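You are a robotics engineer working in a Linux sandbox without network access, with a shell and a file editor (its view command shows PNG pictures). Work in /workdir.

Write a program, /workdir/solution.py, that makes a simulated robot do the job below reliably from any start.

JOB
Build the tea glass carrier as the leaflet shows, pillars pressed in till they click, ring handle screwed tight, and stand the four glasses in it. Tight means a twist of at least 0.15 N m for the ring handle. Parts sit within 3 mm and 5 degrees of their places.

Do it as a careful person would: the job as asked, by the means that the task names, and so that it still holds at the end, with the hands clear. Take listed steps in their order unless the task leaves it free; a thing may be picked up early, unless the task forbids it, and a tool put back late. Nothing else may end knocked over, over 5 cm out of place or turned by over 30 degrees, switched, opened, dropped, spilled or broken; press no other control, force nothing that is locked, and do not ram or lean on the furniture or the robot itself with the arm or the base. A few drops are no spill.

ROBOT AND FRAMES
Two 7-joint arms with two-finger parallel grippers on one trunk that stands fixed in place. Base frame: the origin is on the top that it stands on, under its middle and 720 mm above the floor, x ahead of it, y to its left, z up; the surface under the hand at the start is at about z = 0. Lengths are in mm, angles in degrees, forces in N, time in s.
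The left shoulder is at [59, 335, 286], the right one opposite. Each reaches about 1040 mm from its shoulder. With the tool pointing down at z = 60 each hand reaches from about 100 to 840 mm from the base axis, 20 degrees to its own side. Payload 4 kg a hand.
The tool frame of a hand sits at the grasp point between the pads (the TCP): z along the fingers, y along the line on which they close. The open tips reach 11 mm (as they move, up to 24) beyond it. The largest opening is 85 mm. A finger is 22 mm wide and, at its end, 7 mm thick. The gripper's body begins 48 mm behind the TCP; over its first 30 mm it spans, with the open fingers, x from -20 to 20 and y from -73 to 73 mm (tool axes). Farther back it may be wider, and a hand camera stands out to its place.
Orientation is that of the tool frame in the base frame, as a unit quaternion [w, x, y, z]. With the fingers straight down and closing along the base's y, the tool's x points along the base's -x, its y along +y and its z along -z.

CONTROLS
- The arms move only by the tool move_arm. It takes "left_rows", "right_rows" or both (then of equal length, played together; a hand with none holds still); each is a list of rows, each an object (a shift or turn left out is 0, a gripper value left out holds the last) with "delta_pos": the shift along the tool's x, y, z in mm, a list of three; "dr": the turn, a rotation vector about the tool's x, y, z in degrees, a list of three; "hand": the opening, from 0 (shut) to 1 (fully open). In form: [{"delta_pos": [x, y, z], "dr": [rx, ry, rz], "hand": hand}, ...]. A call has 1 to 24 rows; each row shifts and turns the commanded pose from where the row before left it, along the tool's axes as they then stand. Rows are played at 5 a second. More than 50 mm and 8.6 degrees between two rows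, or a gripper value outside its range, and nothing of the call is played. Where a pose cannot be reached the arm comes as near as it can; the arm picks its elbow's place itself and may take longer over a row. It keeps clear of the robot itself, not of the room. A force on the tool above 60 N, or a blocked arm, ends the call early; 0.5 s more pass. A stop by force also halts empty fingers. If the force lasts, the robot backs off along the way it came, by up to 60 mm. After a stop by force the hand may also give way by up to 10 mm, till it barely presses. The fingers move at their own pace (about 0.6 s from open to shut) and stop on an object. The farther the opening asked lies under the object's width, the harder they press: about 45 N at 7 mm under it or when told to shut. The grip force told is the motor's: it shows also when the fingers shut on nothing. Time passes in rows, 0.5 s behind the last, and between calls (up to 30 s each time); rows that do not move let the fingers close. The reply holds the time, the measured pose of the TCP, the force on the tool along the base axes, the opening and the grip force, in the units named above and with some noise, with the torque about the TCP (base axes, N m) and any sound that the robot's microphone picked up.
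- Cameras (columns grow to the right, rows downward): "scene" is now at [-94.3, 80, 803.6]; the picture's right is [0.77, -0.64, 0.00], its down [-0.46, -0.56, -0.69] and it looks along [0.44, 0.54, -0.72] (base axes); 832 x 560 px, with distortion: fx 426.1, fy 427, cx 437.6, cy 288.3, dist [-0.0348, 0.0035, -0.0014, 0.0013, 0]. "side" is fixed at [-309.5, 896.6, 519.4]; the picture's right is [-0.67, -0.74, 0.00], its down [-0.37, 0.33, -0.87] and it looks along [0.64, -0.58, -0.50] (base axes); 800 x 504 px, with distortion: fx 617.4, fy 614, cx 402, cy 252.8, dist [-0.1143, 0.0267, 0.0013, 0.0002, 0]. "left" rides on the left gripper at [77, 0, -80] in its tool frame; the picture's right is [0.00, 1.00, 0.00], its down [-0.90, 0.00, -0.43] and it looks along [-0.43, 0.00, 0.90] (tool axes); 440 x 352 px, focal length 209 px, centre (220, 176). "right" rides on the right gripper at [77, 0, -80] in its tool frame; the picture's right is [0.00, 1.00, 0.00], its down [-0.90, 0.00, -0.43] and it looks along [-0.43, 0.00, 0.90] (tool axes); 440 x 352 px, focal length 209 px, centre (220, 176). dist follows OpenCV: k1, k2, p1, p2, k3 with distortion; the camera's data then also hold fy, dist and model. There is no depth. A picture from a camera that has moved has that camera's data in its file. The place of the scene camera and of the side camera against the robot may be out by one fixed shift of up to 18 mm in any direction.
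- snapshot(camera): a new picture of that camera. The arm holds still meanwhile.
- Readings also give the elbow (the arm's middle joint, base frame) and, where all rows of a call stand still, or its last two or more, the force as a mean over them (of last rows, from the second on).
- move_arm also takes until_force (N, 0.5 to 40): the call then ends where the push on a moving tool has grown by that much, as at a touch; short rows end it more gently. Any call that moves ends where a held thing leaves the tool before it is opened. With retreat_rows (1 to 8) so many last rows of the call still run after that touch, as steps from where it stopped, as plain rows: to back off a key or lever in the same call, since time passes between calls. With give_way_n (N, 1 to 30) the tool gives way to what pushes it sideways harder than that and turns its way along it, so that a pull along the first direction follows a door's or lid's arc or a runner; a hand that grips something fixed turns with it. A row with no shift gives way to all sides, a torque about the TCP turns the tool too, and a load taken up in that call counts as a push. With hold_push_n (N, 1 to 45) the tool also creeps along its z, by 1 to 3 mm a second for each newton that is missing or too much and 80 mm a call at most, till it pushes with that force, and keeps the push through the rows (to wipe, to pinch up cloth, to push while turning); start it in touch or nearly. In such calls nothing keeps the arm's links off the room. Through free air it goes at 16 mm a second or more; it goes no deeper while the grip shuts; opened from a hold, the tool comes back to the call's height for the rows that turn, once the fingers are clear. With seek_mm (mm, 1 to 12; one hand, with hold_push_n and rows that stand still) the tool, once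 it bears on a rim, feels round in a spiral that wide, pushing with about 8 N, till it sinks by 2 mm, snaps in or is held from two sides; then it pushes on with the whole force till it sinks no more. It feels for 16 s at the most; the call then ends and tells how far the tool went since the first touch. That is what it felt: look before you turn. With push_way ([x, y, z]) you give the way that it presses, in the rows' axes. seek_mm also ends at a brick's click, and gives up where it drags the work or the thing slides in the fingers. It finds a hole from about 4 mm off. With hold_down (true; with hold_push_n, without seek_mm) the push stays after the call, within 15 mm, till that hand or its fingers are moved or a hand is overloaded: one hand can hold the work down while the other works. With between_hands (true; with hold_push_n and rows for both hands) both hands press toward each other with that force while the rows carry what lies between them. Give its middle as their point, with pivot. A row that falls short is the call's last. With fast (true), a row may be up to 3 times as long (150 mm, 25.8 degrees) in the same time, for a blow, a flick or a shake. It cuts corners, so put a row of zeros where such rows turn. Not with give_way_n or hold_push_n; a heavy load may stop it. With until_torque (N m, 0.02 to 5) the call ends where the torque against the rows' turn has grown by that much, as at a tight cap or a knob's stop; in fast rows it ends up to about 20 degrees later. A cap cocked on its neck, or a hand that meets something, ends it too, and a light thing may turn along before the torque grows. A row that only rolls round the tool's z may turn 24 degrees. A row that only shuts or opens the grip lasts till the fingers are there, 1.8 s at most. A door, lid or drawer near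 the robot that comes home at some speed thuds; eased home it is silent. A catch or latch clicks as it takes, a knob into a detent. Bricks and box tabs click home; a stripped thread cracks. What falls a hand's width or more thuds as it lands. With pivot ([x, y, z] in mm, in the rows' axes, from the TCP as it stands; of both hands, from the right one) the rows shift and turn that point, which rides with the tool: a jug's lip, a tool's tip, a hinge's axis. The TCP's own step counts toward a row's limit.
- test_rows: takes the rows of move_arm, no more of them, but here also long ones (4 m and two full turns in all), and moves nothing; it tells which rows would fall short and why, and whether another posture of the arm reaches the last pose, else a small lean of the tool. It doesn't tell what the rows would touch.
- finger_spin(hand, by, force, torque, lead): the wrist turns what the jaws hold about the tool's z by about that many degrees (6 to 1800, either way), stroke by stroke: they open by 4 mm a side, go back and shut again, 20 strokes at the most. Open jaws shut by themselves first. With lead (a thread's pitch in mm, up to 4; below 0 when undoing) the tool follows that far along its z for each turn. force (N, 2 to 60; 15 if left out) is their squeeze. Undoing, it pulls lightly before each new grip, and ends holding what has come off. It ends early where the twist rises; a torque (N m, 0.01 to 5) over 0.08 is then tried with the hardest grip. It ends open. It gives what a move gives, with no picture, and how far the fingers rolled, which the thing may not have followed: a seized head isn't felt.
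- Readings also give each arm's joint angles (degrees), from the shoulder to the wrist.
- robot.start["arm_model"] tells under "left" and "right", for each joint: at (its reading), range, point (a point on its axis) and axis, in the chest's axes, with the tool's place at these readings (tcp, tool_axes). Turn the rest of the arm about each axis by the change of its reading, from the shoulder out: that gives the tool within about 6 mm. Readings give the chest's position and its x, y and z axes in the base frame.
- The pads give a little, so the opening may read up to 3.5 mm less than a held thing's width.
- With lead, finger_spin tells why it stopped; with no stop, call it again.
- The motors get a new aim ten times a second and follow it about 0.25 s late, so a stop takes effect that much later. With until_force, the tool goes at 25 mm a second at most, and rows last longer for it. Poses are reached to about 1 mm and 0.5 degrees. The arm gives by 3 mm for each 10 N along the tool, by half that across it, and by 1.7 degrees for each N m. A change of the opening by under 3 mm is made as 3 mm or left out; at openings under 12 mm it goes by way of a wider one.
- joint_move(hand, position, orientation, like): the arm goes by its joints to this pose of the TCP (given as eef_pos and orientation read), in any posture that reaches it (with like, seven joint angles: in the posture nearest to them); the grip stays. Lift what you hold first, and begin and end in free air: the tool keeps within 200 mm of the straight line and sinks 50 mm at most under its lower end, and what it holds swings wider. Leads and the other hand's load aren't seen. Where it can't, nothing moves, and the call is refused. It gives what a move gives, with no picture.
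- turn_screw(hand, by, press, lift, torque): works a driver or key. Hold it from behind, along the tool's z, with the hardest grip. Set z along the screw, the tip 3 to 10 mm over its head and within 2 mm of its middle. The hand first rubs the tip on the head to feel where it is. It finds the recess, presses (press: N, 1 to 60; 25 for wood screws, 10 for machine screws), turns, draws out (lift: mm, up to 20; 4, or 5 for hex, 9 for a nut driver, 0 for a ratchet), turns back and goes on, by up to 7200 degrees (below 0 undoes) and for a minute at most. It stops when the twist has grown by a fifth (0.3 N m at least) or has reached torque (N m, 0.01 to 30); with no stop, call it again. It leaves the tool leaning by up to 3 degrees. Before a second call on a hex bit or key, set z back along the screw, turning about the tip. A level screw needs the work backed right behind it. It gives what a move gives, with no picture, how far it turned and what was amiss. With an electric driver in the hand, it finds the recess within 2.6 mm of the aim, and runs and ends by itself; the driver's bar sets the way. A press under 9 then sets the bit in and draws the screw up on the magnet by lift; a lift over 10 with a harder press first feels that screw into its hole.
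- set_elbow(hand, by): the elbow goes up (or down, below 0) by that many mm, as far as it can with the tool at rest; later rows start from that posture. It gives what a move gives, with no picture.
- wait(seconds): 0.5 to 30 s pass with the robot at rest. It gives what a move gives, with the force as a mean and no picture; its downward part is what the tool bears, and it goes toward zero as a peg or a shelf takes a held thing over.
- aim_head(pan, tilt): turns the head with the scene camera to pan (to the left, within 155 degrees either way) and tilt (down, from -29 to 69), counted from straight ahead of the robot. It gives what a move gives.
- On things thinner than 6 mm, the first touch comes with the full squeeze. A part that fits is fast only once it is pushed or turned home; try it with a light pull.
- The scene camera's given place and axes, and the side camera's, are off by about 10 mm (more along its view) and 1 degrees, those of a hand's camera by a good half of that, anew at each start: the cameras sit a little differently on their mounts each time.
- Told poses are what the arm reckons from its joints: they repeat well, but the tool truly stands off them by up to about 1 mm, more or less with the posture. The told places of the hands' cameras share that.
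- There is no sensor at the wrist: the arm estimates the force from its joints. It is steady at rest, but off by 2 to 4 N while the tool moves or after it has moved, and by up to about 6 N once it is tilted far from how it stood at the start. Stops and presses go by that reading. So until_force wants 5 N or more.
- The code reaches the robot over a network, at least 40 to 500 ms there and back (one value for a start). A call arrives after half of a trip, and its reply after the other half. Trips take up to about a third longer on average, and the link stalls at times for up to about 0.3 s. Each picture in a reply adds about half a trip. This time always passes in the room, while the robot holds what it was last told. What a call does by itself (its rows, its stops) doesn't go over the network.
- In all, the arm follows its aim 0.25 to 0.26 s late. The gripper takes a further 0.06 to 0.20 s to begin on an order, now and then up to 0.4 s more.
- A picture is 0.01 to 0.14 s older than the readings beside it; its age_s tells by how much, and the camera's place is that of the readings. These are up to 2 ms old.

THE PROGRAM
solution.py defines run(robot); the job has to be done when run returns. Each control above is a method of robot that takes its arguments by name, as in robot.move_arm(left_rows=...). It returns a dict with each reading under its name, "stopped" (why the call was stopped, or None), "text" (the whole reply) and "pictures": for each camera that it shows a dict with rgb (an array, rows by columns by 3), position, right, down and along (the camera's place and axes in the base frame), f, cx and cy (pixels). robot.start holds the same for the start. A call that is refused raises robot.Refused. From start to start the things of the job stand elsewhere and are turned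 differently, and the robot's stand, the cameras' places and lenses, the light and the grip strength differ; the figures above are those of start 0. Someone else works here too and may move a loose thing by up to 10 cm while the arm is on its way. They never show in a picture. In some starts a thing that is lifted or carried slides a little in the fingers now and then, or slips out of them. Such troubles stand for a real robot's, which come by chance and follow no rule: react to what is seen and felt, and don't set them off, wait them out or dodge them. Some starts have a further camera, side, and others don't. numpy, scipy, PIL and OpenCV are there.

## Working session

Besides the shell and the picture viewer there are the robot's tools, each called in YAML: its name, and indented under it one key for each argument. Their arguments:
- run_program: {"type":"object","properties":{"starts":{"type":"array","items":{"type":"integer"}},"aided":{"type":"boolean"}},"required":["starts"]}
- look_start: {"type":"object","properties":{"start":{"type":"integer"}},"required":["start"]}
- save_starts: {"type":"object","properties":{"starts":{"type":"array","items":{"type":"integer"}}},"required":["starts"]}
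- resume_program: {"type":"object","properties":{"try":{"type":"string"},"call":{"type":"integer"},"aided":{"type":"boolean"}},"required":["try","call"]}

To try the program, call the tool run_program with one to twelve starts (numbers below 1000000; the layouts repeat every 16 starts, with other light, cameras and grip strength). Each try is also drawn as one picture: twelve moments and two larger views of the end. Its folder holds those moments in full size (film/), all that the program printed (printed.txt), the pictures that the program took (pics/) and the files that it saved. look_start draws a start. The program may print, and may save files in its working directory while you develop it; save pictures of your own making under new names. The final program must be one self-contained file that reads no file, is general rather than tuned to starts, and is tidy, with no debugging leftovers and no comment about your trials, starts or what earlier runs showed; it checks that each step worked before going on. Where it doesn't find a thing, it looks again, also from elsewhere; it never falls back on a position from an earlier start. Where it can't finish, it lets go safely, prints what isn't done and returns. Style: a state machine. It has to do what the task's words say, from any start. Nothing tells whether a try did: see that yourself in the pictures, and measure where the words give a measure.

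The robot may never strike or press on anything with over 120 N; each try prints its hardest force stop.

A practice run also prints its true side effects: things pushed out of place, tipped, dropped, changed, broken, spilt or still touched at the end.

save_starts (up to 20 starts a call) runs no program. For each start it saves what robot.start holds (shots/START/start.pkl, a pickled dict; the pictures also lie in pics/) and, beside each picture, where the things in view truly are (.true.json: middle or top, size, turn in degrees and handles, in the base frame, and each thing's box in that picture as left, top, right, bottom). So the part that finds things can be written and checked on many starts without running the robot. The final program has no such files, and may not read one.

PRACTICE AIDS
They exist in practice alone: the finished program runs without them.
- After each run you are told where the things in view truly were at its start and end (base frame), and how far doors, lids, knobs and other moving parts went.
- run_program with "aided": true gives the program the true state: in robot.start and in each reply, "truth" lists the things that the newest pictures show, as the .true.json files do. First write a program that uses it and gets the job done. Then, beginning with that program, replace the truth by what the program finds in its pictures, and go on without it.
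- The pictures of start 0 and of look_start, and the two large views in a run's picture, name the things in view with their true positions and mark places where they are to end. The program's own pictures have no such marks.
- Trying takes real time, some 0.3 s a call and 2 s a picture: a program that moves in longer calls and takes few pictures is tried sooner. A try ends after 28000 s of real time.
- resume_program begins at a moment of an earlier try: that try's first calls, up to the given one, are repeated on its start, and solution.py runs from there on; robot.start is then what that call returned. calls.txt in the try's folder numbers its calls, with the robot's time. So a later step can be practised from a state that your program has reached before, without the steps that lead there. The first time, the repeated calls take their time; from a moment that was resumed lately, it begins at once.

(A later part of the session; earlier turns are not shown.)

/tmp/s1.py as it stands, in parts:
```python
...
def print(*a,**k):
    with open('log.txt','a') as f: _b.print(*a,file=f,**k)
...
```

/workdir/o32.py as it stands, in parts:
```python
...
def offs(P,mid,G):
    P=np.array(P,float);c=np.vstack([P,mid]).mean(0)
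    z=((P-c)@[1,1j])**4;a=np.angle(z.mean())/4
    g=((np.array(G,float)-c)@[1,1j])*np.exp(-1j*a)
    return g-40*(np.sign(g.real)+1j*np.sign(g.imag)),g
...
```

run_program:
  starts: [9000,9001,9002,9003,9004,9005,9006,9007,9008,9009,9010,9011]

```text
start 9000: the program ran to its end; ended at 1049 s after 708 calls; force stops 0; side effects: none; picture: runs/052_start9000/film.png
truly, at the start (base frame, mm): teal hole plate middle [249.0, 225.0, 22.0], turned -90.0 degrees; red sleeve middle [472.0, 67.0, 34.0], turned -93.0 degrees; tea glass middle [210.0, 406.0, 52.0], turned -8.0 degrees; tea glass middle [291.0, 364.0, 52.0], turned -104.0 degrees; tea glass middle [382.0, 395.0, 52.0], turned -141.0 degrees; tea glass middle [499.0, 361.0, 52.0], turned -157.0 degrees; brass pillar middle [217.0, 107.0, 41.0], turned -90.0 degrees; brass pillar middle [217.0, 52.0, 41.0], turned -90.0 degrees; brass pillar middle [272.0, 107.0, 41.0], turned -90.0 degrees; brass pillar middle [272.0, 52.0, 41.0], turned -90.0 degrees; ring handle middle [421.0, 104.0, 18.0], turned 96.0 degrees; mug middle [383.0, 575.0, 124.0], turned -128.0 degrees; tea cup middle [473.0, 581.0, 116.0], turned -97.0 degrees; mug middle [314.0, 582.0, 124.0], turned -114.0 degrees; serving tray middle [450.0, 650.0, 100.0], turned -90.0 degrees; tea cup middle [547.0, 573.0, 116.0], turned -92.0 degrees
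truly, at the end (base frame, mm): teal hole plate middle [433.0, 221.0, 74.0], turned -90.0 degrees; red sleeve middle [433.0, 221.0, 102.0], turned -78.0 degrees; tea glass middle [394.0, 181.0, 72.0], turned -128.0 degrees; tea glass middle [471.0, 262.0, 72.0], turned -120.0 degrees; tea glass middle [393.0, 261.0, 72.0], turned -96.0 degrees; tea glass middle [474.0, 181.0, 72.0], turned 52.0 degrees; brass pillar middle [369.0, 222.0, 49.0], turned -90.0 degrees; brass pillar middle [433.0, 286.0, 49.0], turned 0.0 degrees; brass pillar middle [433.0, 158.0, 49.0], turned -60.0 degrees; brass pillar middle [497.0, 222.0, 49.0], turned -91.0 degrees; ring handle middle [433.0, 222.0, 157.0], turned -141.0 degrees; carrier base middle [433.0, 222.0, 73.0], turned -90.0 degrees; pale parts board middle [344.0, 224.0, 11.0], turned -90.0 degrees; glass carrier leaflet middle [665.0, 225.0, 133.0], turned -90.0 degrees; tea bag middle [382.0, -325.0, 4.0], turned 24.0 degrees; saucer middle [275.0, -270.0, 9.0], turned -90.0 degrees
The carrier is built and the four glasses stand in it.

start 9001: the program ran to its end; ended at 875 s after 671 calls; force stops 0; side effects: none; picture: runs/052_start9001/film.png
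truly, at the start (base frame, mm): teal hole plate middle [249.0, 225.0, 22.0], turned -90.0 degrees; red sleeve middle [458.0, 107.0, 34.0], turned -41.0 degrees; tea glass middle [189.0, 365.0, 52.0], turned -70.0 degrees; tea glass middle [290.0, 358.0, 52.0], turned -179.0 degrees; tea glass middle [384.0, 380.0, 52.0], turned -90.0 degrees; tea glass middle [508.0, 390.0, 52.0], turned -79.0 degrees; brass pillar middle [217.0, 107.0, 41.0], turned -90.0 degrees; brass pillar middle [217.0, 52.0, 41.0], turned -90.0 degrees; brass pillar middle [272.0, 107.0, 41.0], turned -90.0 degrees; brass pillar middle [272.0, 52.0, 41.0], turned -90.0 degrees; ring handle middle [511.0, 7.0, 10.0], turned -45.0 degrees; mug middle [383.0, 575.0, 124.0], turned -128.0 degrees; tea cup middle [473.0, 581.0, 116.0], turned -97.0 degrees; mug middle [314.0, 582.0, 124.0], turned -114.0 degrees; serving tray middle [450.0, 650.0, 100.0], turned -90.0 degrees; mixture packet middle [483.0, 720.0, 108.0], turned 178.0 degrees
truly, at the end (base frame, mm): teal hole plate middle [432.0, 224.0, 74.0], turned -90.0 degrees; red sleeve middle [432.0, 224.0, 102.0], turned -27.0 degrees; tea glass middle [471.0, 183.0, 72.0], turned -100.0 degrees; tea glass middle [470.0, 264.0, 72.0], turned -164.0 degrees; tea glass middle [391.0, 183.0, 72.0], turned -119.0 degrees; tea glass middle [391.0, 263.0, 72.0], turned 42.0 degrees; brass pillar middle [431.0, 160.0, 49.0], turned -45.0 degrees; brass pillar middle [431.0, 288.0, 49.0], turned -14.0 degrees; brass pillar middle [367.0, 223.0, 49.0], turned -90.0 degrees; brass pillar middle [495.0, 224.0, 49.0], turned -44.0 degrees; ring handle middle [431.0, 224.0, 157.0], turned -110.0 degrees; carrier base middle [431.0, 224.0, 73.0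], turned -90.0 degrees; pale parts board middle [343.0, 224.0, 11.0], turned -90.0 degrees; glass carrier leaflet middle [665.0, 225.0, 133.0], turned -90.0 degrees; tea bag middle [382.0, -325.0, 4.0], turned 24.0 degrees; saucer middle [275.0, -270.0, 9.0], turned -90.0 degrees
The carrier is built and the four glasses stand in it.

start 9002: the program ran to its end; ended at 1130 s after 789 calls; force stops 0; side effects: none; picture: runs/052_start9002/film.png
truly, at the start (base frame, mm): teal hole plate middle [249.0, 225.0, 22.0], turned -90.0 degrees; red sleeve middle [500.0, 86.0, 34.0], turned -162.0 degrees; tea glass middle [125.0, 426.0, 23.0], turned 79.0 degrees; tea glass middle [299.0, 380.0, 52.0], turned -90.0 degrees; tea glass middle [403.0, 367.0, 52.0], turned -70.0 degrees; tea glass middle [480.0, 350.0, 52.0], turned 83.0 degrees; brass pillar middle [217.0, 107.0, 41.0], turned -90.0 degrees; brass pillar middle [217.0, 52.0, 41.0], turned -90.0 degrees; brass pillar middle [272.0, 107.0, 41.0], turned -90.0 degrees; brass pillar middle [272.0, 52.0, 41.0], turned -90.0 degrees; ring handle middle [401.0, 61.0, 18.0], turned 77.0 degrees; mug middle [383.0, 575.0, 124.0], turned -128.0 degrees; tea cup middle [473.0, 581.0, 116.0], turned -97.0 degrees; mug middle [314.0, 582.0, 124.0], turned -114.0 degrees; serving tray middle [450.0, 650.0, 100.0], turned -90.0 degrees; tea cup middle [547.0, 573.0, 116.0], turned -92.0 degrees
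truly, at the end (base frame, mm): teal hole plate middle [431.0, 224.0, 74.0], turned -89.0 degrees; red sleeve middle [431.0, 224.0, 102.0], turned -144.0 degrees; tea glass middle [472.0, 184.0, 72.0], turned 13.0 degrees; tea glass middle [393.0, 184.0, 72.0], turned -140.0 degrees; tea glass middle [391.0, 264.0, 72.0], turned -84.0 degrees; tea glass middle [470.0, 265.0, 72.0], turned 7.0 degrees; brass pillar middle [367.0, 223.0, 49.0], turned -89.0 degrees; brass pillar middle [495.0, 225.0, 49.0], turned -43.0 degrees; brass pillar middle [432.0, 160.0, 49.0], turned -44.0 degrees; brass pillar middle [430.0, 288.0, 49.0], turned 129.0 degrees; ring handle middle [431.0, 224.0, 157.0], turned -118.0 degrees; carrier base middle [431.0, 224.0, 73.0], turned -89.0 degrees; glass carrier leaflet middle [662.0, 220.0, 133.0], turned -90.0 degrees; pale parts board middle [344.0, 224.0, 11.0], turned -90.0 degrees; tea bag middle [382.0, -325.0, 4.0], turned 24.0 degrees; saucer middle [275.0, -270.0, 9.0], turned -90.0 degrees
Setback: the move was stopped (stopped in row 8 (left hand): the held thing left the tool; the commanded pose is now the measured one).
The carrier is built and the four glasses stand in it.

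start 9003: the program ran to its end; ended at 1019 s after 740 calls; force stops 0; side effects: none; picture: runs/052_start9003/film.png
truly, at the start (base frame, mm): teal hole plate middle [199.0, 175.0, 22.0], turned -90.0 degrees; red sleeve middle [371.0, 57.0, 34.0], turned -5.0 degrees; tea glass middle [164.0, 330.0, 52.0], turned -90.0 degrees; tea glass middle [249.0, 330.0, 52.0], turned -90.0 degrees; tea glass middle [341.0, 356.0, 52.0], turned 85.0 degrees; tea glass middle [500.0, 345.0, 43.0], turned -17.0 degrees; brass pillar middle [167.0, 57.0, 41.0], turned -90.0 degrees; brass pillar middle [167.0, 2.0, 41.0], turned -90.0 degrees; brass pillar middle [222.0, 57.0, 41.0], turned -90.0 degrees; brass pillar middle [222.0, 2.0, 41.0], turned -90.0 degrees; ring handle middle [454.0, -10.0, 18.0], turned 34.0 degrees; peanut packet middle [500.0, 660.0, 128.0], turned -91.0 degrees; tea cup middle [423.0, 531.0, 116.0], turned -97.0 degrees; zip bag middle [496.0, 661.0, 112.0]; tea cup middle [497.0, 523.0, 116.0], turned -92.0 degrees; mixture packet middle [433.0, 670.0, 108.0], turned 178.0 degrees
truly, at the end (base frame, mm): teal hole plate middle [382.0, 174.0, 74.0], turned -85.0 degrees; red sleeve middle [382.0, 174.0, 102.0], turned 15.0 degrees; tea glass middle [344.0, 129.0, 72.0], turned 155.0 degrees; tea glass middle [426.0, 137.0, 72.0], turned -114.0 degrees; tea glass middle [417.0, 217.0, 72.0], turned 136.0 degrees; tea glass middle [338.0, 210.0, 72.0], turned 67.0 degrees; brass pillar middle [445.0, 180.0, 49.0], turned -40.0 degrees; brass pillar middle [375.0, 237.0, 49.0], turned -9.0 degrees; brass pillar middle [387.0, 110.0, 49.0], turned -99.0 degrees; brass pillar middle [318.0, 168.0, 49.0], turned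 -10.0 degrees; ring handle middle [381.0, 174.0, 157.0], turned -149.0 degrees; carrier base middle [381.0, 174.0, 73.0], turned -85.0 degrees; pale parts board middle [294.0, 174.0, 11.0], turned -90.0 degrees; milk jug middle [430.0, -250.0, 50.0], turned 60.0 degrees; tea bag middle [332.0, -375.0, 4.0], turned 24.0 degrees; sugar bowl lid middle [500.0, -125.0, 76.0], turned -90.0 degrees
The carrier is built and the four glasses stand in it.

start 9004: the program ran to its end; ended at 1048 s after 676 calls; force stops 0; side effects: none; picture: runs/052_start9004/film.png
truly, at the start (base frame, mm): teal hole plate middle [249.0, 225.0, 22.0], turned -90.0 degrees; red sleeve middle [494.0, 94.0, 34.0], turned -4.0 degrees; tea glass middle [211.0, 393.0, 52.0], turned 101.0 degrees; tea glass middle [312.0, 362.0, 52.0], turned -84.0 degrees; tea glass middle [396.0, 403.0, 52.0], turned 17.0 degrees; tea glass middle [497.0, 344.0, 52.0], turned -170.0 degrees; brass pillar middle [217.0, 107.0, 41.0], turned -90.0 degrees; brass pillar middle [217.0, 52.0, 41.0], turned -90.0 degrees; brass pillar middle [272.0, 107.0, 41.0], turned -90.0 degrees; brass pillar middle [272.0, 52.0, 41.0], turned -90.0 degrees; ring handle middle [397.0, 91.0, 18.0], turned 149.0 degrees; mug middle [383.0, 575.0, 124.0], turned -128.0 degrees; mug middle [314.0, 582.0, 124.0], turned -114.0 degrees; tea cup middle [473.0, 581.0, 116.0], turned -97.0 degrees; tea cup middle [547.0, 573.0, 116.0], turned -92.0 degrees; serving tray middle [450.0, 650.0, 100.0], turned -90.0 degrees
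truly, at the end (base frame, mm): teal hole plate middle [431.0, 226.0, 74.0], turned -91.0 degrees; red sleeve middle [431.0, 226.0, 102.0], turned 9.0 degrees; tea glass middle [389.0, 186.0, 72.0], turned -50.0 degrees; tea glass middle [472.0, 265.0, 72.0], turned -116.0 degrees; tea glass middle [391.0, 265.0, 72.0], turned 75.0 degrees; tea glass middle [470.0, 186.0, 72.0], turned 54.0 degrees; brass pillar middle [431.0, 290.0, 49.0], turned -76.0 degrees; brass pillar middle [367.0, 226.0, 49.0], turned -46.0 degrees; brass pillar middle [495.0, 225.0, 49.0], turned -91.0 degrees; brass pillar middle [430.0, 162.0, 49.0], turned -46.0 degrees; ring handle middle [431.0, 226.0, 157.0], turned -135.0 degrees; carrier base middle [431.0, 226.0, 73.0], turned -91.0 degrees; pale parts board middle [344.0, 225.0, 11.0], turned -90.0 degrees; glass carrier leaflet middle [665.0, 225.0, 133.0], turned -90.0 degrees; tea bag middle [382.0, -325.0, 4.0], turned 24.0 degrees; saucer middle [275.0, -270.0, 9.0], turned -90.0 degrees
The carrier is built and the four glasses stand in it.

start 9005: the program ran to its end; ended at 1219 s after 801 calls; force stops 0; side effects: none; picture: runs/052_start9005/film.png
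truly, at the start (base frame, mm): teal hole plate middle [199.0, 175.0, 22.0], turned -90.0 degrees; red sleeve middle [456.0, -23.0, 34.0], turned -153.0 degrees; tea glass middle [164.0, 330.0, 52.0], turned -90.0 degrees; tea glass middle [249.0, 330.0, 52.0], turned -90.0 degrees; tea glass middle [334.0, 302.0, 52.0], turned -172.0 degrees; tea glass middle [433.0, 322.0, 52.0], turned 47.0 degrees; brass pillar middle [167.0, 57.0, 41.0], turned -90.0 degrees; brass pillar middle [167.0, 2.0, 41.0], turned -90.0 degrees; brass pillar middle [222.0, 57.0, 41.0], turned -90.0 degrees; brass pillar middle [222.0, 2.0, 41.0], turned -90.0 degrees; ring handle middle [400.0, -20.0, 18.0], turned -85.0 degrees; tea cup middle [497.0, 523.0, 116.0], turned -92.0 degrees; tea cup middle [423.0, 531.0, 116.0], turned -97.0 degrees; mug middle [333.0, 525.0, 124.0], turned -128.0 degrees; peanut packet middle [500.0, 660.0, 128.0], turned -91.0 degrees; zip bag middle [496.0, 661.0, 112.0]
truly, at the end (base frame, mm): teal hole plate middle [379.0, 174.0, 74.0], turned -88.0 degrees; red sleeve middle [379.0, 174.0, 102.0], turned -135.0 degrees; tea glass middle [338.0, 211.0, 72.0], turned 33.0 degrees; tea glass middle [421.0, 135.0, 72.0], turned -118.0 degrees; tea glass middle [419.0, 215.0, 72.0], turned -155.0 degrees; tea glass middle [342.0, 132.0, 72.0], turned -130.0 degrees; brass pillar middle [377.0, 238.0, 49.0], turned -13.0 degrees; brass pillar middle [316.0, 171.0, 49.0], turned -88.0 degrees; brass pillar middle [444.0, 177.0, 49.0], turned -87.0 degrees; brass pillar middle [382.0, 110.0, 49.0], turned -42.0 degrees; ring handle middle [380.0, 174.0, 157.0], turned -134.0 degrees; carrier base middle [380.0, 174.0, 73.0], turned -88.0 degrees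; pale parts board middle [293.0, 174.0, 11.0], turned -90.0 degrees; milk jug middle [430.0, -250.0, 50.0], turned 60.0 degrees; tea bag middle [332.0, -375.0, 4.0], turned 24.0 degrees; glass carrier leaflet middle [615.0, 175.0, 133.0], turned -90.0 degrees
Setback: the move was stopped (stopped in row 5 (left hand): the held thing left the tool; the commanded pose is now the measured one).
The carrier is built and the four glasses stand in it.

start 9006: the program ran to its end; ended at 917 s after 704 calls; force stops 0; side effects: none; picture: runs/052_start9006/film.png
truly, at the start (base frame, mm): teal hole plate middle [249.0, 225.0, 22.0], turned -90.0 degrees; red sleeve middle [481.0, 23.0, 34.0], turned 160.0 degrees; tea glass middle [208.0, 344.0, 52.0], turned 3.0 degrees; tea glass middle [299.0, 380.0, 52.0], turned -90.0 degrees; tea glass middle [392.0, 359.0, 52.0], turned -61.0 degrees; tea glass middle [548.0, 378.0, 43.0], turned -100.0 degrees; brass pillar middle [217.0, 107.0, 41.0], turned -90.0 degrees; brass pillar middle [217.0, 52.0, 41.0], turned -90.0 degrees; brass pillar middle [272.0, 107.0, 41.0], turned -90.0 degrees; brass pillar middle [272.0, 52.0, 41.0], turned -90.0 degrees; ring handle middle [526.0, 60.0, 13.0], turned -76.0 degrees; mug middle [383.0, 575.0, 124.0], turned -128.0 degrees; tea cup middle [472.0, 581.0, 116.0], turned -97.0 degrees; mug middle [314.0, 582.0, 124.0], turned -114.0 degrees; tea cup middle [547.0, 574.0, 116.0], turned -92.0 degrees; serving tray middle [450.0, 650.0, 100.0], turned -90.0 degrees
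truly, at the end (base frame, mm): teal hole plate middle [432.0, 224.0, 74.0], turned -90.0 degrees; red sleeve middle [432.0, 224.0, 102.0], turned 173.0 degrees; tea glass middle [473.0, 185.0, 72.0], turned -26.0 degrees; tea glass middle [471.0, 264.0, 72.0], turned -104.0 degrees; tea glass middle [393.0, 183.0, 72.0], turned -90.0 degrees; tea glass middle [391.0, 263.0, 72.0], turned -13.0 degrees; brass pillar middle [430.0, 288.0, 49.0], turned -14.0 degrees; brass pillar middle [367.0, 223.0, 49.0], turned -89.0 degrees; brass pillar middle [432.0, 160.0, 49.0], turned -59.0 degrees; brass pillar middle [495.0, 225.0, 49.0], turned -89.0 degrees; ring handle middle [431.0, 224.0, 157.0], turned -108.0 degrees; carrier base middle [431.0, 224.0, 73.0], turned -89.0 degrees; pale parts board middle [344.0, 224.0, 11.0], turned -90.0 degrees; tea bag middle [382.0, -325.0, 4.0], turned 24.0 degrees; saucer middle [275.0, -270.0, 9.0], turned -90.0 degrees; milk jug middle [480.0, -200.0, 50.0], turned 60.0 degrees
The carrier is built and the four glasses stand in it.

start 9007: the program ran to its end; ended at 1169 s after 768 calls; force stops 0; side effects: none; picture: runs/052_start9007/film.png
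truly, at the start (base frame, mm): teal hole plate middle [249.0, 225.0, 22.0], turned -90.0 degrees; red sleeve middle [499.0, 113.0, 34.0], turned 28.0 degrees; tea glass middle [130.0, 406.0, 23.0], turned 108.0 degrees; tea glass middle [299.0, 380.0, 52.0], turned -90.0 degrees; tea glass middle [420.0, 386.0, 52.0], turned -36.0 degrees; tea glass middle [506.0, 340.0, 52.0], turned 0.0 degrees; brass pillar middle [217.0, 107.0, 41.0], turned -90.0 degrees; brass pillar middle [217.0, 52.0, 41.0], turned -90.0 degrees; brass pillar middle [272.0, 107.0, 41.0], turned -90.0 degrees; brass pillar middle [272.0, 52.0, 41.0], turned -90.0 degrees; ring handle middle [484.0, 20.0, 13.0], turned -171.0 degrees; mug middle [383.0, 575.0, 124.0], turned -128.0 degrees; tea cup middle [472.0, 581.0, 116.0], turned -97.0 degrees; milk jug middle [480.0, -200.0, 50.0], turned 60.0 degrees; teapot lid middle [651.0, -213.0, 110.0], turned 70.0 degrees; tea bag middle [460.0, -325.0, 4.0], turned -70.0 degrees
truly, at the end (base frame, mm): teal hole plate middle [433.0, 223.0, 74.0], turned -89.0 degrees; red sleeve middle [433.0, 224.0, 102.0], turned 52.0 degrees; tea glass middle [393.0, 182.0, 72.0], turned -4.0 degrees; tea glass middle [471.0, 264.0, 72.0], turned -119.0 degrees; tea glass middle [472.0, 184.0, 72.0], turned -110.0 degrees; tea glass middle [392.0, 262.0, 72.0], turned 91.0 degrees; brass pillar middle [433.0, 160.0, 49.0], turned -44.0 degrees; brass pillar middle [431.0, 288.0, 49.0], turned -74.0 degrees; brass pillar middle [368.0, 223.0, 49.0], turned -89.0 degrees; brass pillar middle [496.0, 225.0, 49.0], turned -44.0 degrees; ring handle middle [432.0, 224.0, 157.0], turned -129.0 degrees; carrier base middle [432.0, 224.0, 73.0], turned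 -89.0 degrees; glass carrier leaflet middle [665.0, 225.0, 133.0], turned -90.0 degrees; pale parts board middle [344.0, 224.0, 11.0], turned -90.0 degrees; tea bag middle [382.0, -325.0, 4.0], turned 24.0 degrees; saucer middle [275.0, -270.0, 9.0], turned -90.0 degrees
The carrier is built and the four glasses stand in it.

start 9008: the program ran to its end; ended at 1311 s after 858 calls; force stops 0; side effects: none; picture: runs/052_start9008/film.png
truly, at the start (base frame, mm): teal hole plate middle [249.0, 425.0, 22.0], turned -90.0 degrees; red sleeve middle [504.0, 252.0, 34.0], turned 98.0 degrees; tea glass middle [107.0, 595.0, 23.0], turned 92.0 degrees; tea glass middle [309.0, 605.0, 52.0], turned 90.0 degrees; tea glass middle [384.0, 580.0, 52.0], turned -90.0 degrees; tea glass middle [551.0, 562.0, 44.0], turned -165.0 degrees; brass pillar middle [217.0, 307.0, 41.0], turned -90.0 degrees; brass pillar middle [217.0, 252.0, 41.0], turned -90.0 degrees; brass pillar middle [272.0, 307.0, 41.0], turned -90.0 degrees; brass pillar middle [272.0, 252.0, 41.0], turned -90.0 degrees; ring handle middle [397.0, 287.0, 18.0], turned -47.0 degrees; tea cup middle [473.0, 781.0, 116.0], turned -97.0 degrees; mug middle [383.0, 775.0, 124.0], turned -128.0 degrees; tea cup middle [547.0, 773.0, 116.0], turned -92.0 degrees; milk jug middle [480.0, 0.0, 50.0], turned 60.0 degrees; carrier base middle [429.0, 425.0, 73.0], turned -90.0 degrees
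truly, at the end (base frame, mm): teal hole plate middle [427.0, 426.0, 74.0], turned -92.0 degrees; red sleeve middle [427.0, 426.0, 102.0], turned 127.0 degrees; tea glass middle [469.0, 466.0, 72.0], turned 75.0 degrees; tea glass middle [388.0, 467.0, 72.0], turned 78.0 degrees; tea glass middle [466.0, 384.0, 72.0], turned -122.0 degrees; tea glass middle [386.0, 388.0, 72.0], turned -105.0 degrees; brass pillar middle [426.0, 362.0, 49.0], turned -122.0 degrees; brass pillar middle [491.0, 424.0, 49.0], turned -47.0 degrees; brass pillar middle [363.0, 428.0, 49.0], turned 41.0 degrees; brass pillar middle [429.0, 490.0, 49.0], turned -2.0 degrees; ring handle middle [427.0, 426.0, 157.0], turned -98.0 degrees; carrier base middle [427.0, 426.0, 73.0], turned -92.0 degrees; pale parts board middle [342.0, 425.0, 11.0], turned -90.0 degrees; mug middle [383.0, 775.0, 124.0], turned -128.0 degrees; glass carrier leaflet middle [665.0, 425.0, 133.0], turned -90.0 degrees; mug middle [314.0, 782.0, 124.0], turned -114.0 degrees
Setback: the move was stopped (stopped in row 5 (left hand): the held thing left the tool; the commanded pose is now the measured one).
The carrier is built and the four glasses stand in it.

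start 9009: the program ran to its end; ended at 1043 s after 660 calls; force stops 0; side effects: none; picture: runs/052_start9009/film.png
truly, at the start (base frame, mm): teal hole plate middle [249.0, 225.0, 22.0], turned -90.0 degrees; red sleeve middle [538.0, 137.0, 25.0], turned -114.0 degrees; tea glass middle [185.0, 398.0, 52.0], turned -70.0 degrees; tea glass middle [299.0, 380.0, 52.0], turned -90.0 degrees; tea glass middle [384.0, 380.0, 52.0], turned -90.0 degrees; tea glass middle [469.0, 380.0, 52.0], turned -90.0 degrees; brass pillar middle [217.0, 107.0, 41.0], turned -90.0 degrees; brass pillar middle [217.0, 52.0, 41.0], turned -90.0 degrees; brass pillar middle [272.0, 107.0, 41.0], turned -90.0 degrees; brass pillar middle [272.0, 52.0, 41.0], turned -90.0 degrees; ring handle middle [514.0, 49.0, 13.0], turned -149.0 degrees; mug middle [383.0, 575.0, 124.0], turned -128.0 degrees; mug middle [314.0, 582.0, 124.0], turned -114.0 degrees; tea cup middle [473.0, 581.0, 116.0], turned -97.0 degrees; tea cup middle [547.0, 573.0, 116.0], turned -92.0 degrees; serving tray middle [450.0, 650.0, 100.0], turned -90.0 degrees
truly, at the end (base frame, mm): teal hole plate middle [427.0, 224.0, 74.0], turned -87.0 degrees; red sleeve middle [427.0, 224.0, 102.0], turned -111.0 degrees; tea glass middle [390.0, 181.0, 72.0], turned 142.0 degrees; tea glass middle [467.0, 266.0, 72.0], turned -88.0 degrees; tea glass middle [470.0, 186.0, 72.0], turned -163.0 degrees; tea glass middle [385.0, 262.0, 72.0], turned 2.0 degrees; brass pillar middle [492.0, 227.0, 49.0], turned -57.0 degrees; brass pillar middle [425.0, 288.0, 49.0], turned -13.0 degrees; brass pillar middle [364.0, 222.0, 49.0], turned -95.0 degrees; brass pillar middle [431.0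, 160.0, 49.0], turned -42.0 degrees; ring handle middle [428.0, 224.0, 157.0], turned -126.0 degrees; carrier base middle [428.0, 224.0, 73.0], turned -88.0 degrees; pale parts board middle [343.0, 224.0, 11.0], turned -90.0 degrees; glass carrier leaflet middle [665.0, 225.0, 133.0], turned -90.0 degrees; tea bag middle [382.0, -325.0, 4.0], turned 24.0 degrees; saucer middle [275.0, -270.0, 9.0], turned -90.0 degrees
The carrier is built and the four glasses stand in it.

start 9010: the program ran to its end; ended at 906 s after 676 calls; force stops 0; side effects: none; picture: runs/052_start9010/film.png
truly, at the start (base frame, mm): teal hole plate middle [249.0, 225.0, 22.0], turned -90.0 degrees; red sleeve middle [493.0, 107.0, 34.0], turned 129.0 degrees; tea glass middle [203.0, 349.0, 52.0], turned -14.0 degrees; tea glass middle [299.0, 380.0, 52.0], turned -90.0 degrees; tea glass middle [384.0, 380.0, 52.0], turned -90.0 degrees; tea glass middle [460.0, 354.0, 52.0], turned -84.0 degrees; brass pillar middle [217.0, 107.0, 41.0], turned -90.0 degrees; brass pillar middle [217.0, 52.0, 41.0], turned -90.0 degrees; brass pillar middle [272.0, 107.0, 41.0], turned -90.0 degrees; brass pillar middle [272.0, 52.0, 41.0], turned -90.0 degrees; ring handle middle [384.0, 33.0, 18.0], turned -167.0 degrees; mug middle [383.0, 575.0, 124.0], turned -128.0 degrees; tea cup middle [473.0, 581.0, 116.0], turned -97.0 degrees; tea cup middle [547.0, 573.0, 116.0], turned -92.0 degrees; mug middle [314.0, 582.0, 124.0], turned -114.0 degrees; serving tray middle [450.0, 650.0, 100.0], turned -90.0 degrees
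truly, at the end (base frame, mm): teal hole plate middle [434.0, 223.0, 74.0], turned -89.0 degrees; red sleeve middle [434.0, 223.0, 102.0], turned 146.0 degrees; tea glass middle [394.0, 183.0, 72.0], turned -133.0 degrees; tea glass middle [473.0, 183.0, 72.0], turned -149.0 degrees; tea glass middle [393.0, 263.0, 72.0], turned -44.0 degrees; tea glass middle [473.0, 263.0, 72.0], turned -68.0 degrees; brass pillar middle [369.0, 223.0, 49.0], turned -59.0 degrees; brass pillar middle [433.0, 288.0, 49.0], turned -74.0 degrees; brass pillar middle [497.0, 224.0, 49.0], turned -89.0 degrees; brass pillar middle [434.0, 160.0, 49.0], turned -44.0 degrees; ring handle middle [433.0, 224.0, 157.0], turned -131.0 degrees; carrier base middle [433.0, 224.0, 73.0], turned -89.0 degrees; glass carrier leaflet middle [665.0, 225.0, 133.0], turned -90.0 degrees; pale parts board middle [344.0, 224.0, 11.0], turned -90.0 degrees; tea bag middle [382.0, -325.0, 4.0], turned 24.0 degrees; saucer middle [275.0, -270.0, 9.0], turned -90.0 degrees
The carrier is built and the four glasses stand in it.

start 9011: the program ran to its end; ended at 1097 s after 866 calls; force stops 0; side effects: none; picture: runs/052_start9011/film.png
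truly, at the start (base frame, mm): teal hole plate middle [249.0, 175.0, 22.0], turned -90.0 degrees; red sleeve middle [537.0, 20.0, 11.0], turned -89.0 degrees; tea glass middle [206.0, 338.0, 52.0], turned -95.0 degrees; tea glass middle [299.0, 330.0, 52.0], turned -90.0 degrees; tea glass middle [429.0, 292.0, 52.0], turned -175.0 degrees; tea glass middle [546.0, 319.0, 43.0], turned 79.0 degrees; brass pillar middle [217.0, 57.0, 41.0], turned -90.0 degrees; brass pillar middle [217.0, 2.0, 41.0], turned -90.0 degrees; brass pillar middle [272.0, 57.0, 41.0], turned -90.0 degrees; brass pillar middle [272.0, 2.0, 41.0], turned -90.0 degrees; ring handle middle [411.0, 0.0, 18.0], turned 146.0 degrees; peanut packet middle [550.0, 660.0, 128.0], turned -91.0 degrees; mixture packet middle [483.0, 670.0, 108.0], turned 178.0 degrees; tea cup middle [473.0, 531.0, 116.0], turned -97.0 degrees; mug middle [383.0, 525.0, 124.0], turned -128.0 degrees; zip bag middle [546.0, 661.0, 112.0]
truly, at the end (base frame, mm): teal hole plate middle [433.0, 171.0, 74.0], turned -87.0 degrees; red sleeve middle [433.0, 171.0, 102.0], turned 105.0 degrees; tea glass middle [394.0, 130.0, 72.0], turned 149.0 degrees; tea glass middle [471.0, 213.0, 72.0], turned -92.0 degrees; tea glass middle [473.0, 133.0, 72.0], turned 173.0 degrees; tea glass middle [390.0, 209.0, 72.0], turned 170.0 degrees; brass pillar middle [496.0, 175.0, 49.0], turned -57.0 degrees; brass pillar middle [429.0, 235.0, 49.0], turned 138.0 degrees; brass pillar middle [435.0, 107.0, 49.0], turned -42.0 degrees; brass pillar middle [368.0, 168.0, 49.0], turned -102.0 degrees; ring handle middle [432.0, 171.0, 157.0], turned -165.0 degrees; carrier base middle [432.0, 171.0, 73.0], turned -87.0 degrees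; pale parts board middle [344.0, 174.0, 11.0], turned -90.0 degrees; milk jug middle [480.0, -250.0, 50.0], turned 60.0 degrees; saucer middle [275.0, -320.0, 9.0], turned -90.0 degrees; glass carrier leaflet middle [662.0, 173.0, 133.0], turned -90.0 degrees
Setback: the glass is not where it was.
The carrier is built and the four glasses stand in it.
```

```bash
cd /workdir; cat o32.py; cat o40.py | head -20; ls runs/052_start9000
```

```text
import numpy as np,pickle,glob,sys
np.set_printoptions(precision=1,suppress=True,linewidth=200)
def offs(P,mid,G):
    P=np.array(P,float);c=np.vstack([P,mid]).mean(0)
    z=((P-c)@[1,1j])**4;a=np.angle(z.mean())/4
    g=((np.array(G,float)-c)@[1,1j])*np.exp(-1j*a)
    return g-40*(np.sign(g.real)+1j*np.sign(g.imag)),g
R={208:([(434,361),(433,489),(498,425),(370,424)],[(435,425),(434,425),(434,425)],[(394,384),(475,466),(394,463),(474,384)]),
209:([(368,222),(432,287),(433,159),(496,223)],[(433,223),(432,223),(432,223)],[(392,261),(473,263),(475,183),(396,181)]),
210:([(430,287),(369,219),(437,159),(497,226)],[(433,223),(433,223),(433,223)],[(396,180),(472,264),(391,258),(477,183)]),
211:([(428,235),(436,107),(496,175),(368,167)],[(433,171),(432,171),(432,171)],[(474,133),(470,213),(389,208),(394,129)]),
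212:([(432,160),(432,288),(368,224),(496,224)],[(433,224),(432,224),(432,224)],[(473,263),(393,263),(392,184),(473,184)]),
213:([(365,224),(429,160),(493,224),(428,288)],[(428,223),(429,224),(429,224)],[(387,263),(469,263),(388,183),(469,184)]),
214:([(496,275),(432,338),(368,274),(433,210)],[(433,274),(432,274),(432,274)],[(393,314),(474,315),(473,234),(391,235)]),
215:([(429,287),(365,224),(429,159),(493,223)],[(429,224),(429,223),(429,223)],[(389,182),(469,263),(470,183),(387,264)]),
216:([(494,226),(428,287),(366,221),(432,159)],[(430,223)]*3,[(389,261),(468,264),(391,182),(471,184)]),
217:([(494,227),(428,289),(366,224),(432,161)],[(431,226),(430,225),(430,225)],[(392,184),(470,267),(390,265),(472,186)]),
218:([(367,225),(495,225),(432,289),(431,161)],[(431,225)]*3,[(392,265),(473,265),(471,185),(392,185)]),
219:([(379,235),(446,174),(386,107),(319,167)],[(382,171),(383,171),(382,171)],[(346,126),(420,212),(426,132),(341,208)])}
if __name__=='__main__':
  for k,v in R.items(): print(k,abs(offs(*v)[0]))
  A=[]
  for r in sorted(r for a in ('017','018','025','026') for r in glob.glob('runs/'+a+'*')):
    for f in sorted(glob.glob(r+'/view*.pkl'))[::-1][:5]:
        T=pickle.load(open(f,'rb'))['truth'] or []
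        P=[t['centre'][:2] for t in T if t['name']=='brass pillar' and abs(t['centre'][2]-49)<2]
        G=[t['centre'][:2] for t in T if t['name']=='tea glass' and abs(t['centre'][2]-72)<3]
        M=[t['centre'][:2] for t in T if t['name'] in('carrier base','ring handle')]
        if len(P)==4 and len(G)==4:
            o=offs(P,M,G)[0];A+=list(abs(o));print(r[5:],abs(o),[t.get('tilt') for t in T if t['name']=='tea glass']);break
  print(np.percentile(A,[50,90,99,100]))
from o32 import *
R={4008:([(492,227),(430,161),(426,289),(364,223)],[(428,225)]*2,[(469,187),(389,185),(386,264),(468,267)]),
4010:([(365,225),(429,161),(428,289),(493,225)],[(429,225)]*2,[(468,185),(389,184),(387,265),(468,266)]),
4011:([(376,238),(314,172),(442,176),(380,110)],[(378,174)]*2,[(418,135),(418,215),(340,133),(337,212)]),
4012:([(365,223),(428,288),(430,160),(493,225)],[(429,224)]*2,[(389,182),(468,265),(389,264),(470,184)]),
4013:([(448,177),(320,170),(387,110),(380,238)],[(384,174)]*2,[(342,212),(425,135),(346,131),(421,215)]),
4014:([(364,216),(418,289),(438,163),(491,236)],[(428,226)]*2,[(394,180),(462,271),(473,192),(382,259)]),
4016:([(432,361),(495,426),(367,424),(430,489)],[(431,425)]*2,[(472,386),(391,384),(390,465),(470,466)]),
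4017:([(367,225),(432,288),(495,223),(430,160)],[(431,224)]*2,[(471,183),(392,184),(392,264),(472,264)]),
4018:([(430,161),(364,223),(492,227),(426,289)],[(428,225)]*2,[(468,187),(389,183),(387,263),(466,266)]),
4019:([(371,173),(499,173),(435,237),(435,109)],[(435,173)]*2,[(474,133),(475,213),(395,213),(395,132)])}
for k,v in R.items(): print(k,abs(offs(*v)[0]))
calls.txt
film
film.png
pics
printed.txt
solution.py
```

View /workdir/runs/052_start9008/film.png

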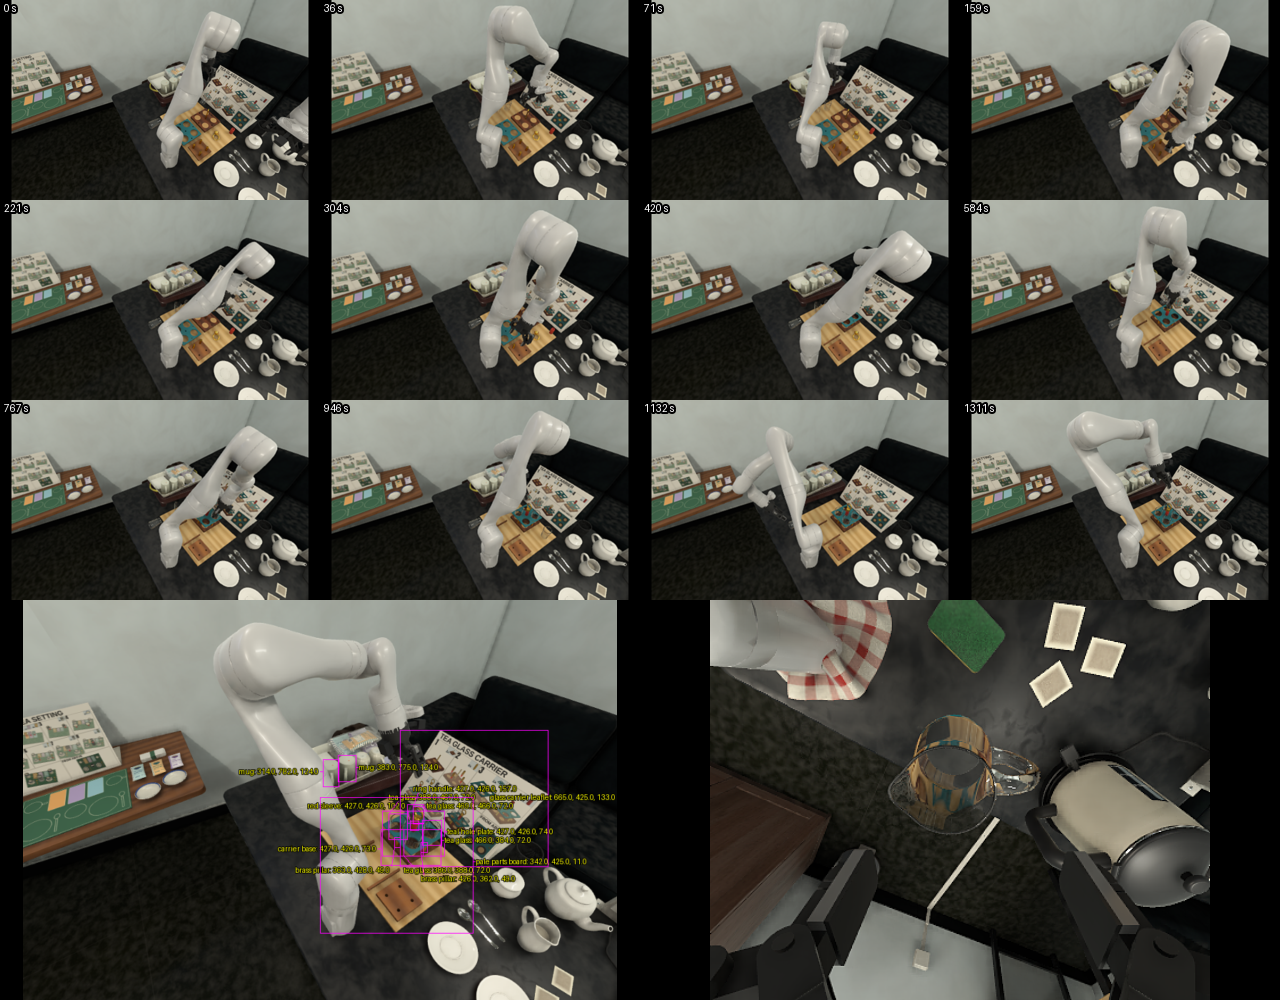

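```bash
cd /workdir; cat > o53.py <<'E'
from o32 import *
R={9000:([(369,222),(433,286),(433,158),(497,222)],[(433,222)]*2,[(394,181),(471,262),(393,261),(474,181)]),
9001:([(431,160),(431,288),(367,223),(495,224)],[(431,224)]*2,[(471,183),(470,264),(391,183),(391,263)]),
9002:([(367,223),(495,225),(432,160),(430,288)],[(431,224)]*2,[(472,184),(393,184),(391,264),(470,265)]),
9003:([(445,180),(375,237),(387,110),(318,168)],[(381,174)]*2,[(344,129),(426,137),(417,217),(338,210)]),
9004:([(431,290),(367,226),(495,225),(430,162)],[(431,226)]*2,[(389,186),(472,265),(391,265),(470,186)]),
9005:([(377,238),(316,171),(444,177),(382,110)],[(380,174)]*2,[(338,211),(421,135),(419,215),(342,132)]),
9006:([(430,288),(367,223),(432,160),(495,225)],[(431,224)]*2,[(473,185),(471,264),(393,183),(391,263)]),
9007:([(433,160),(431,288),(368,223),(496,225)],[(432,224)]*2,[(393,182),(471,264),(472,184),(392,262)]),
9008:([(426,362),(491,424),(363,428),(429,490)],[(427,426)]*2,[(469,466),(388,467),(466,384),(386,388)]),
9009:([(492,227),(425,288),(364,222),(431,160)],[(428,224)]*2,[(390,181),(467,266),(470,186),(385,262)]),
9010:([(369,223),(433,288),(497,224),(434,160)],[(433,224)]*2,[(394,183),(473,183),(393,263),(473,263)]),
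9011:([(496,175),(429,235),(435,107),(368,168)],[(432,171)]*2,[(394,130),(471,213),(473,133),(390,209)])}
for k,v in R.items(): print(k,abs(offs(*v)[0]))
E
python3 o53.py; for s in 9002 9005 9008; do grep -a -n -i -B1 -A1 "left the tool\|thud" runs/052_start$s/calls.txt | cut -c1-200 | head -8; done; head -3 runs/052_start9002/calls.txt
```

```text
9000 [1.4 2.  1.  1.4]
9001 [1.  0.8 0.7 0.7]
9002 [0.7 1.5 0.9 0.5]
9003 [1.7 1.5 0.5 0.4]
9004 [1.5 1.  1.2 0.7]
9005 [1.3 0.9 1.1 0.5]
9006 [1.4 0.9 1.4 0.7]
9007 [1.4 0.7 0.9 1.5]
9008 [1.3 0.3 0.9 0.9]
9009 [1.5 0.8 0.3 1.4]
9010 [0.7 1.2 0.5 1.2]
9011 [0.8 1.1 1.  0.1]
1 1.3 s move_arm
2 4.0 s move_arm
3 5.1 s move_arm
```

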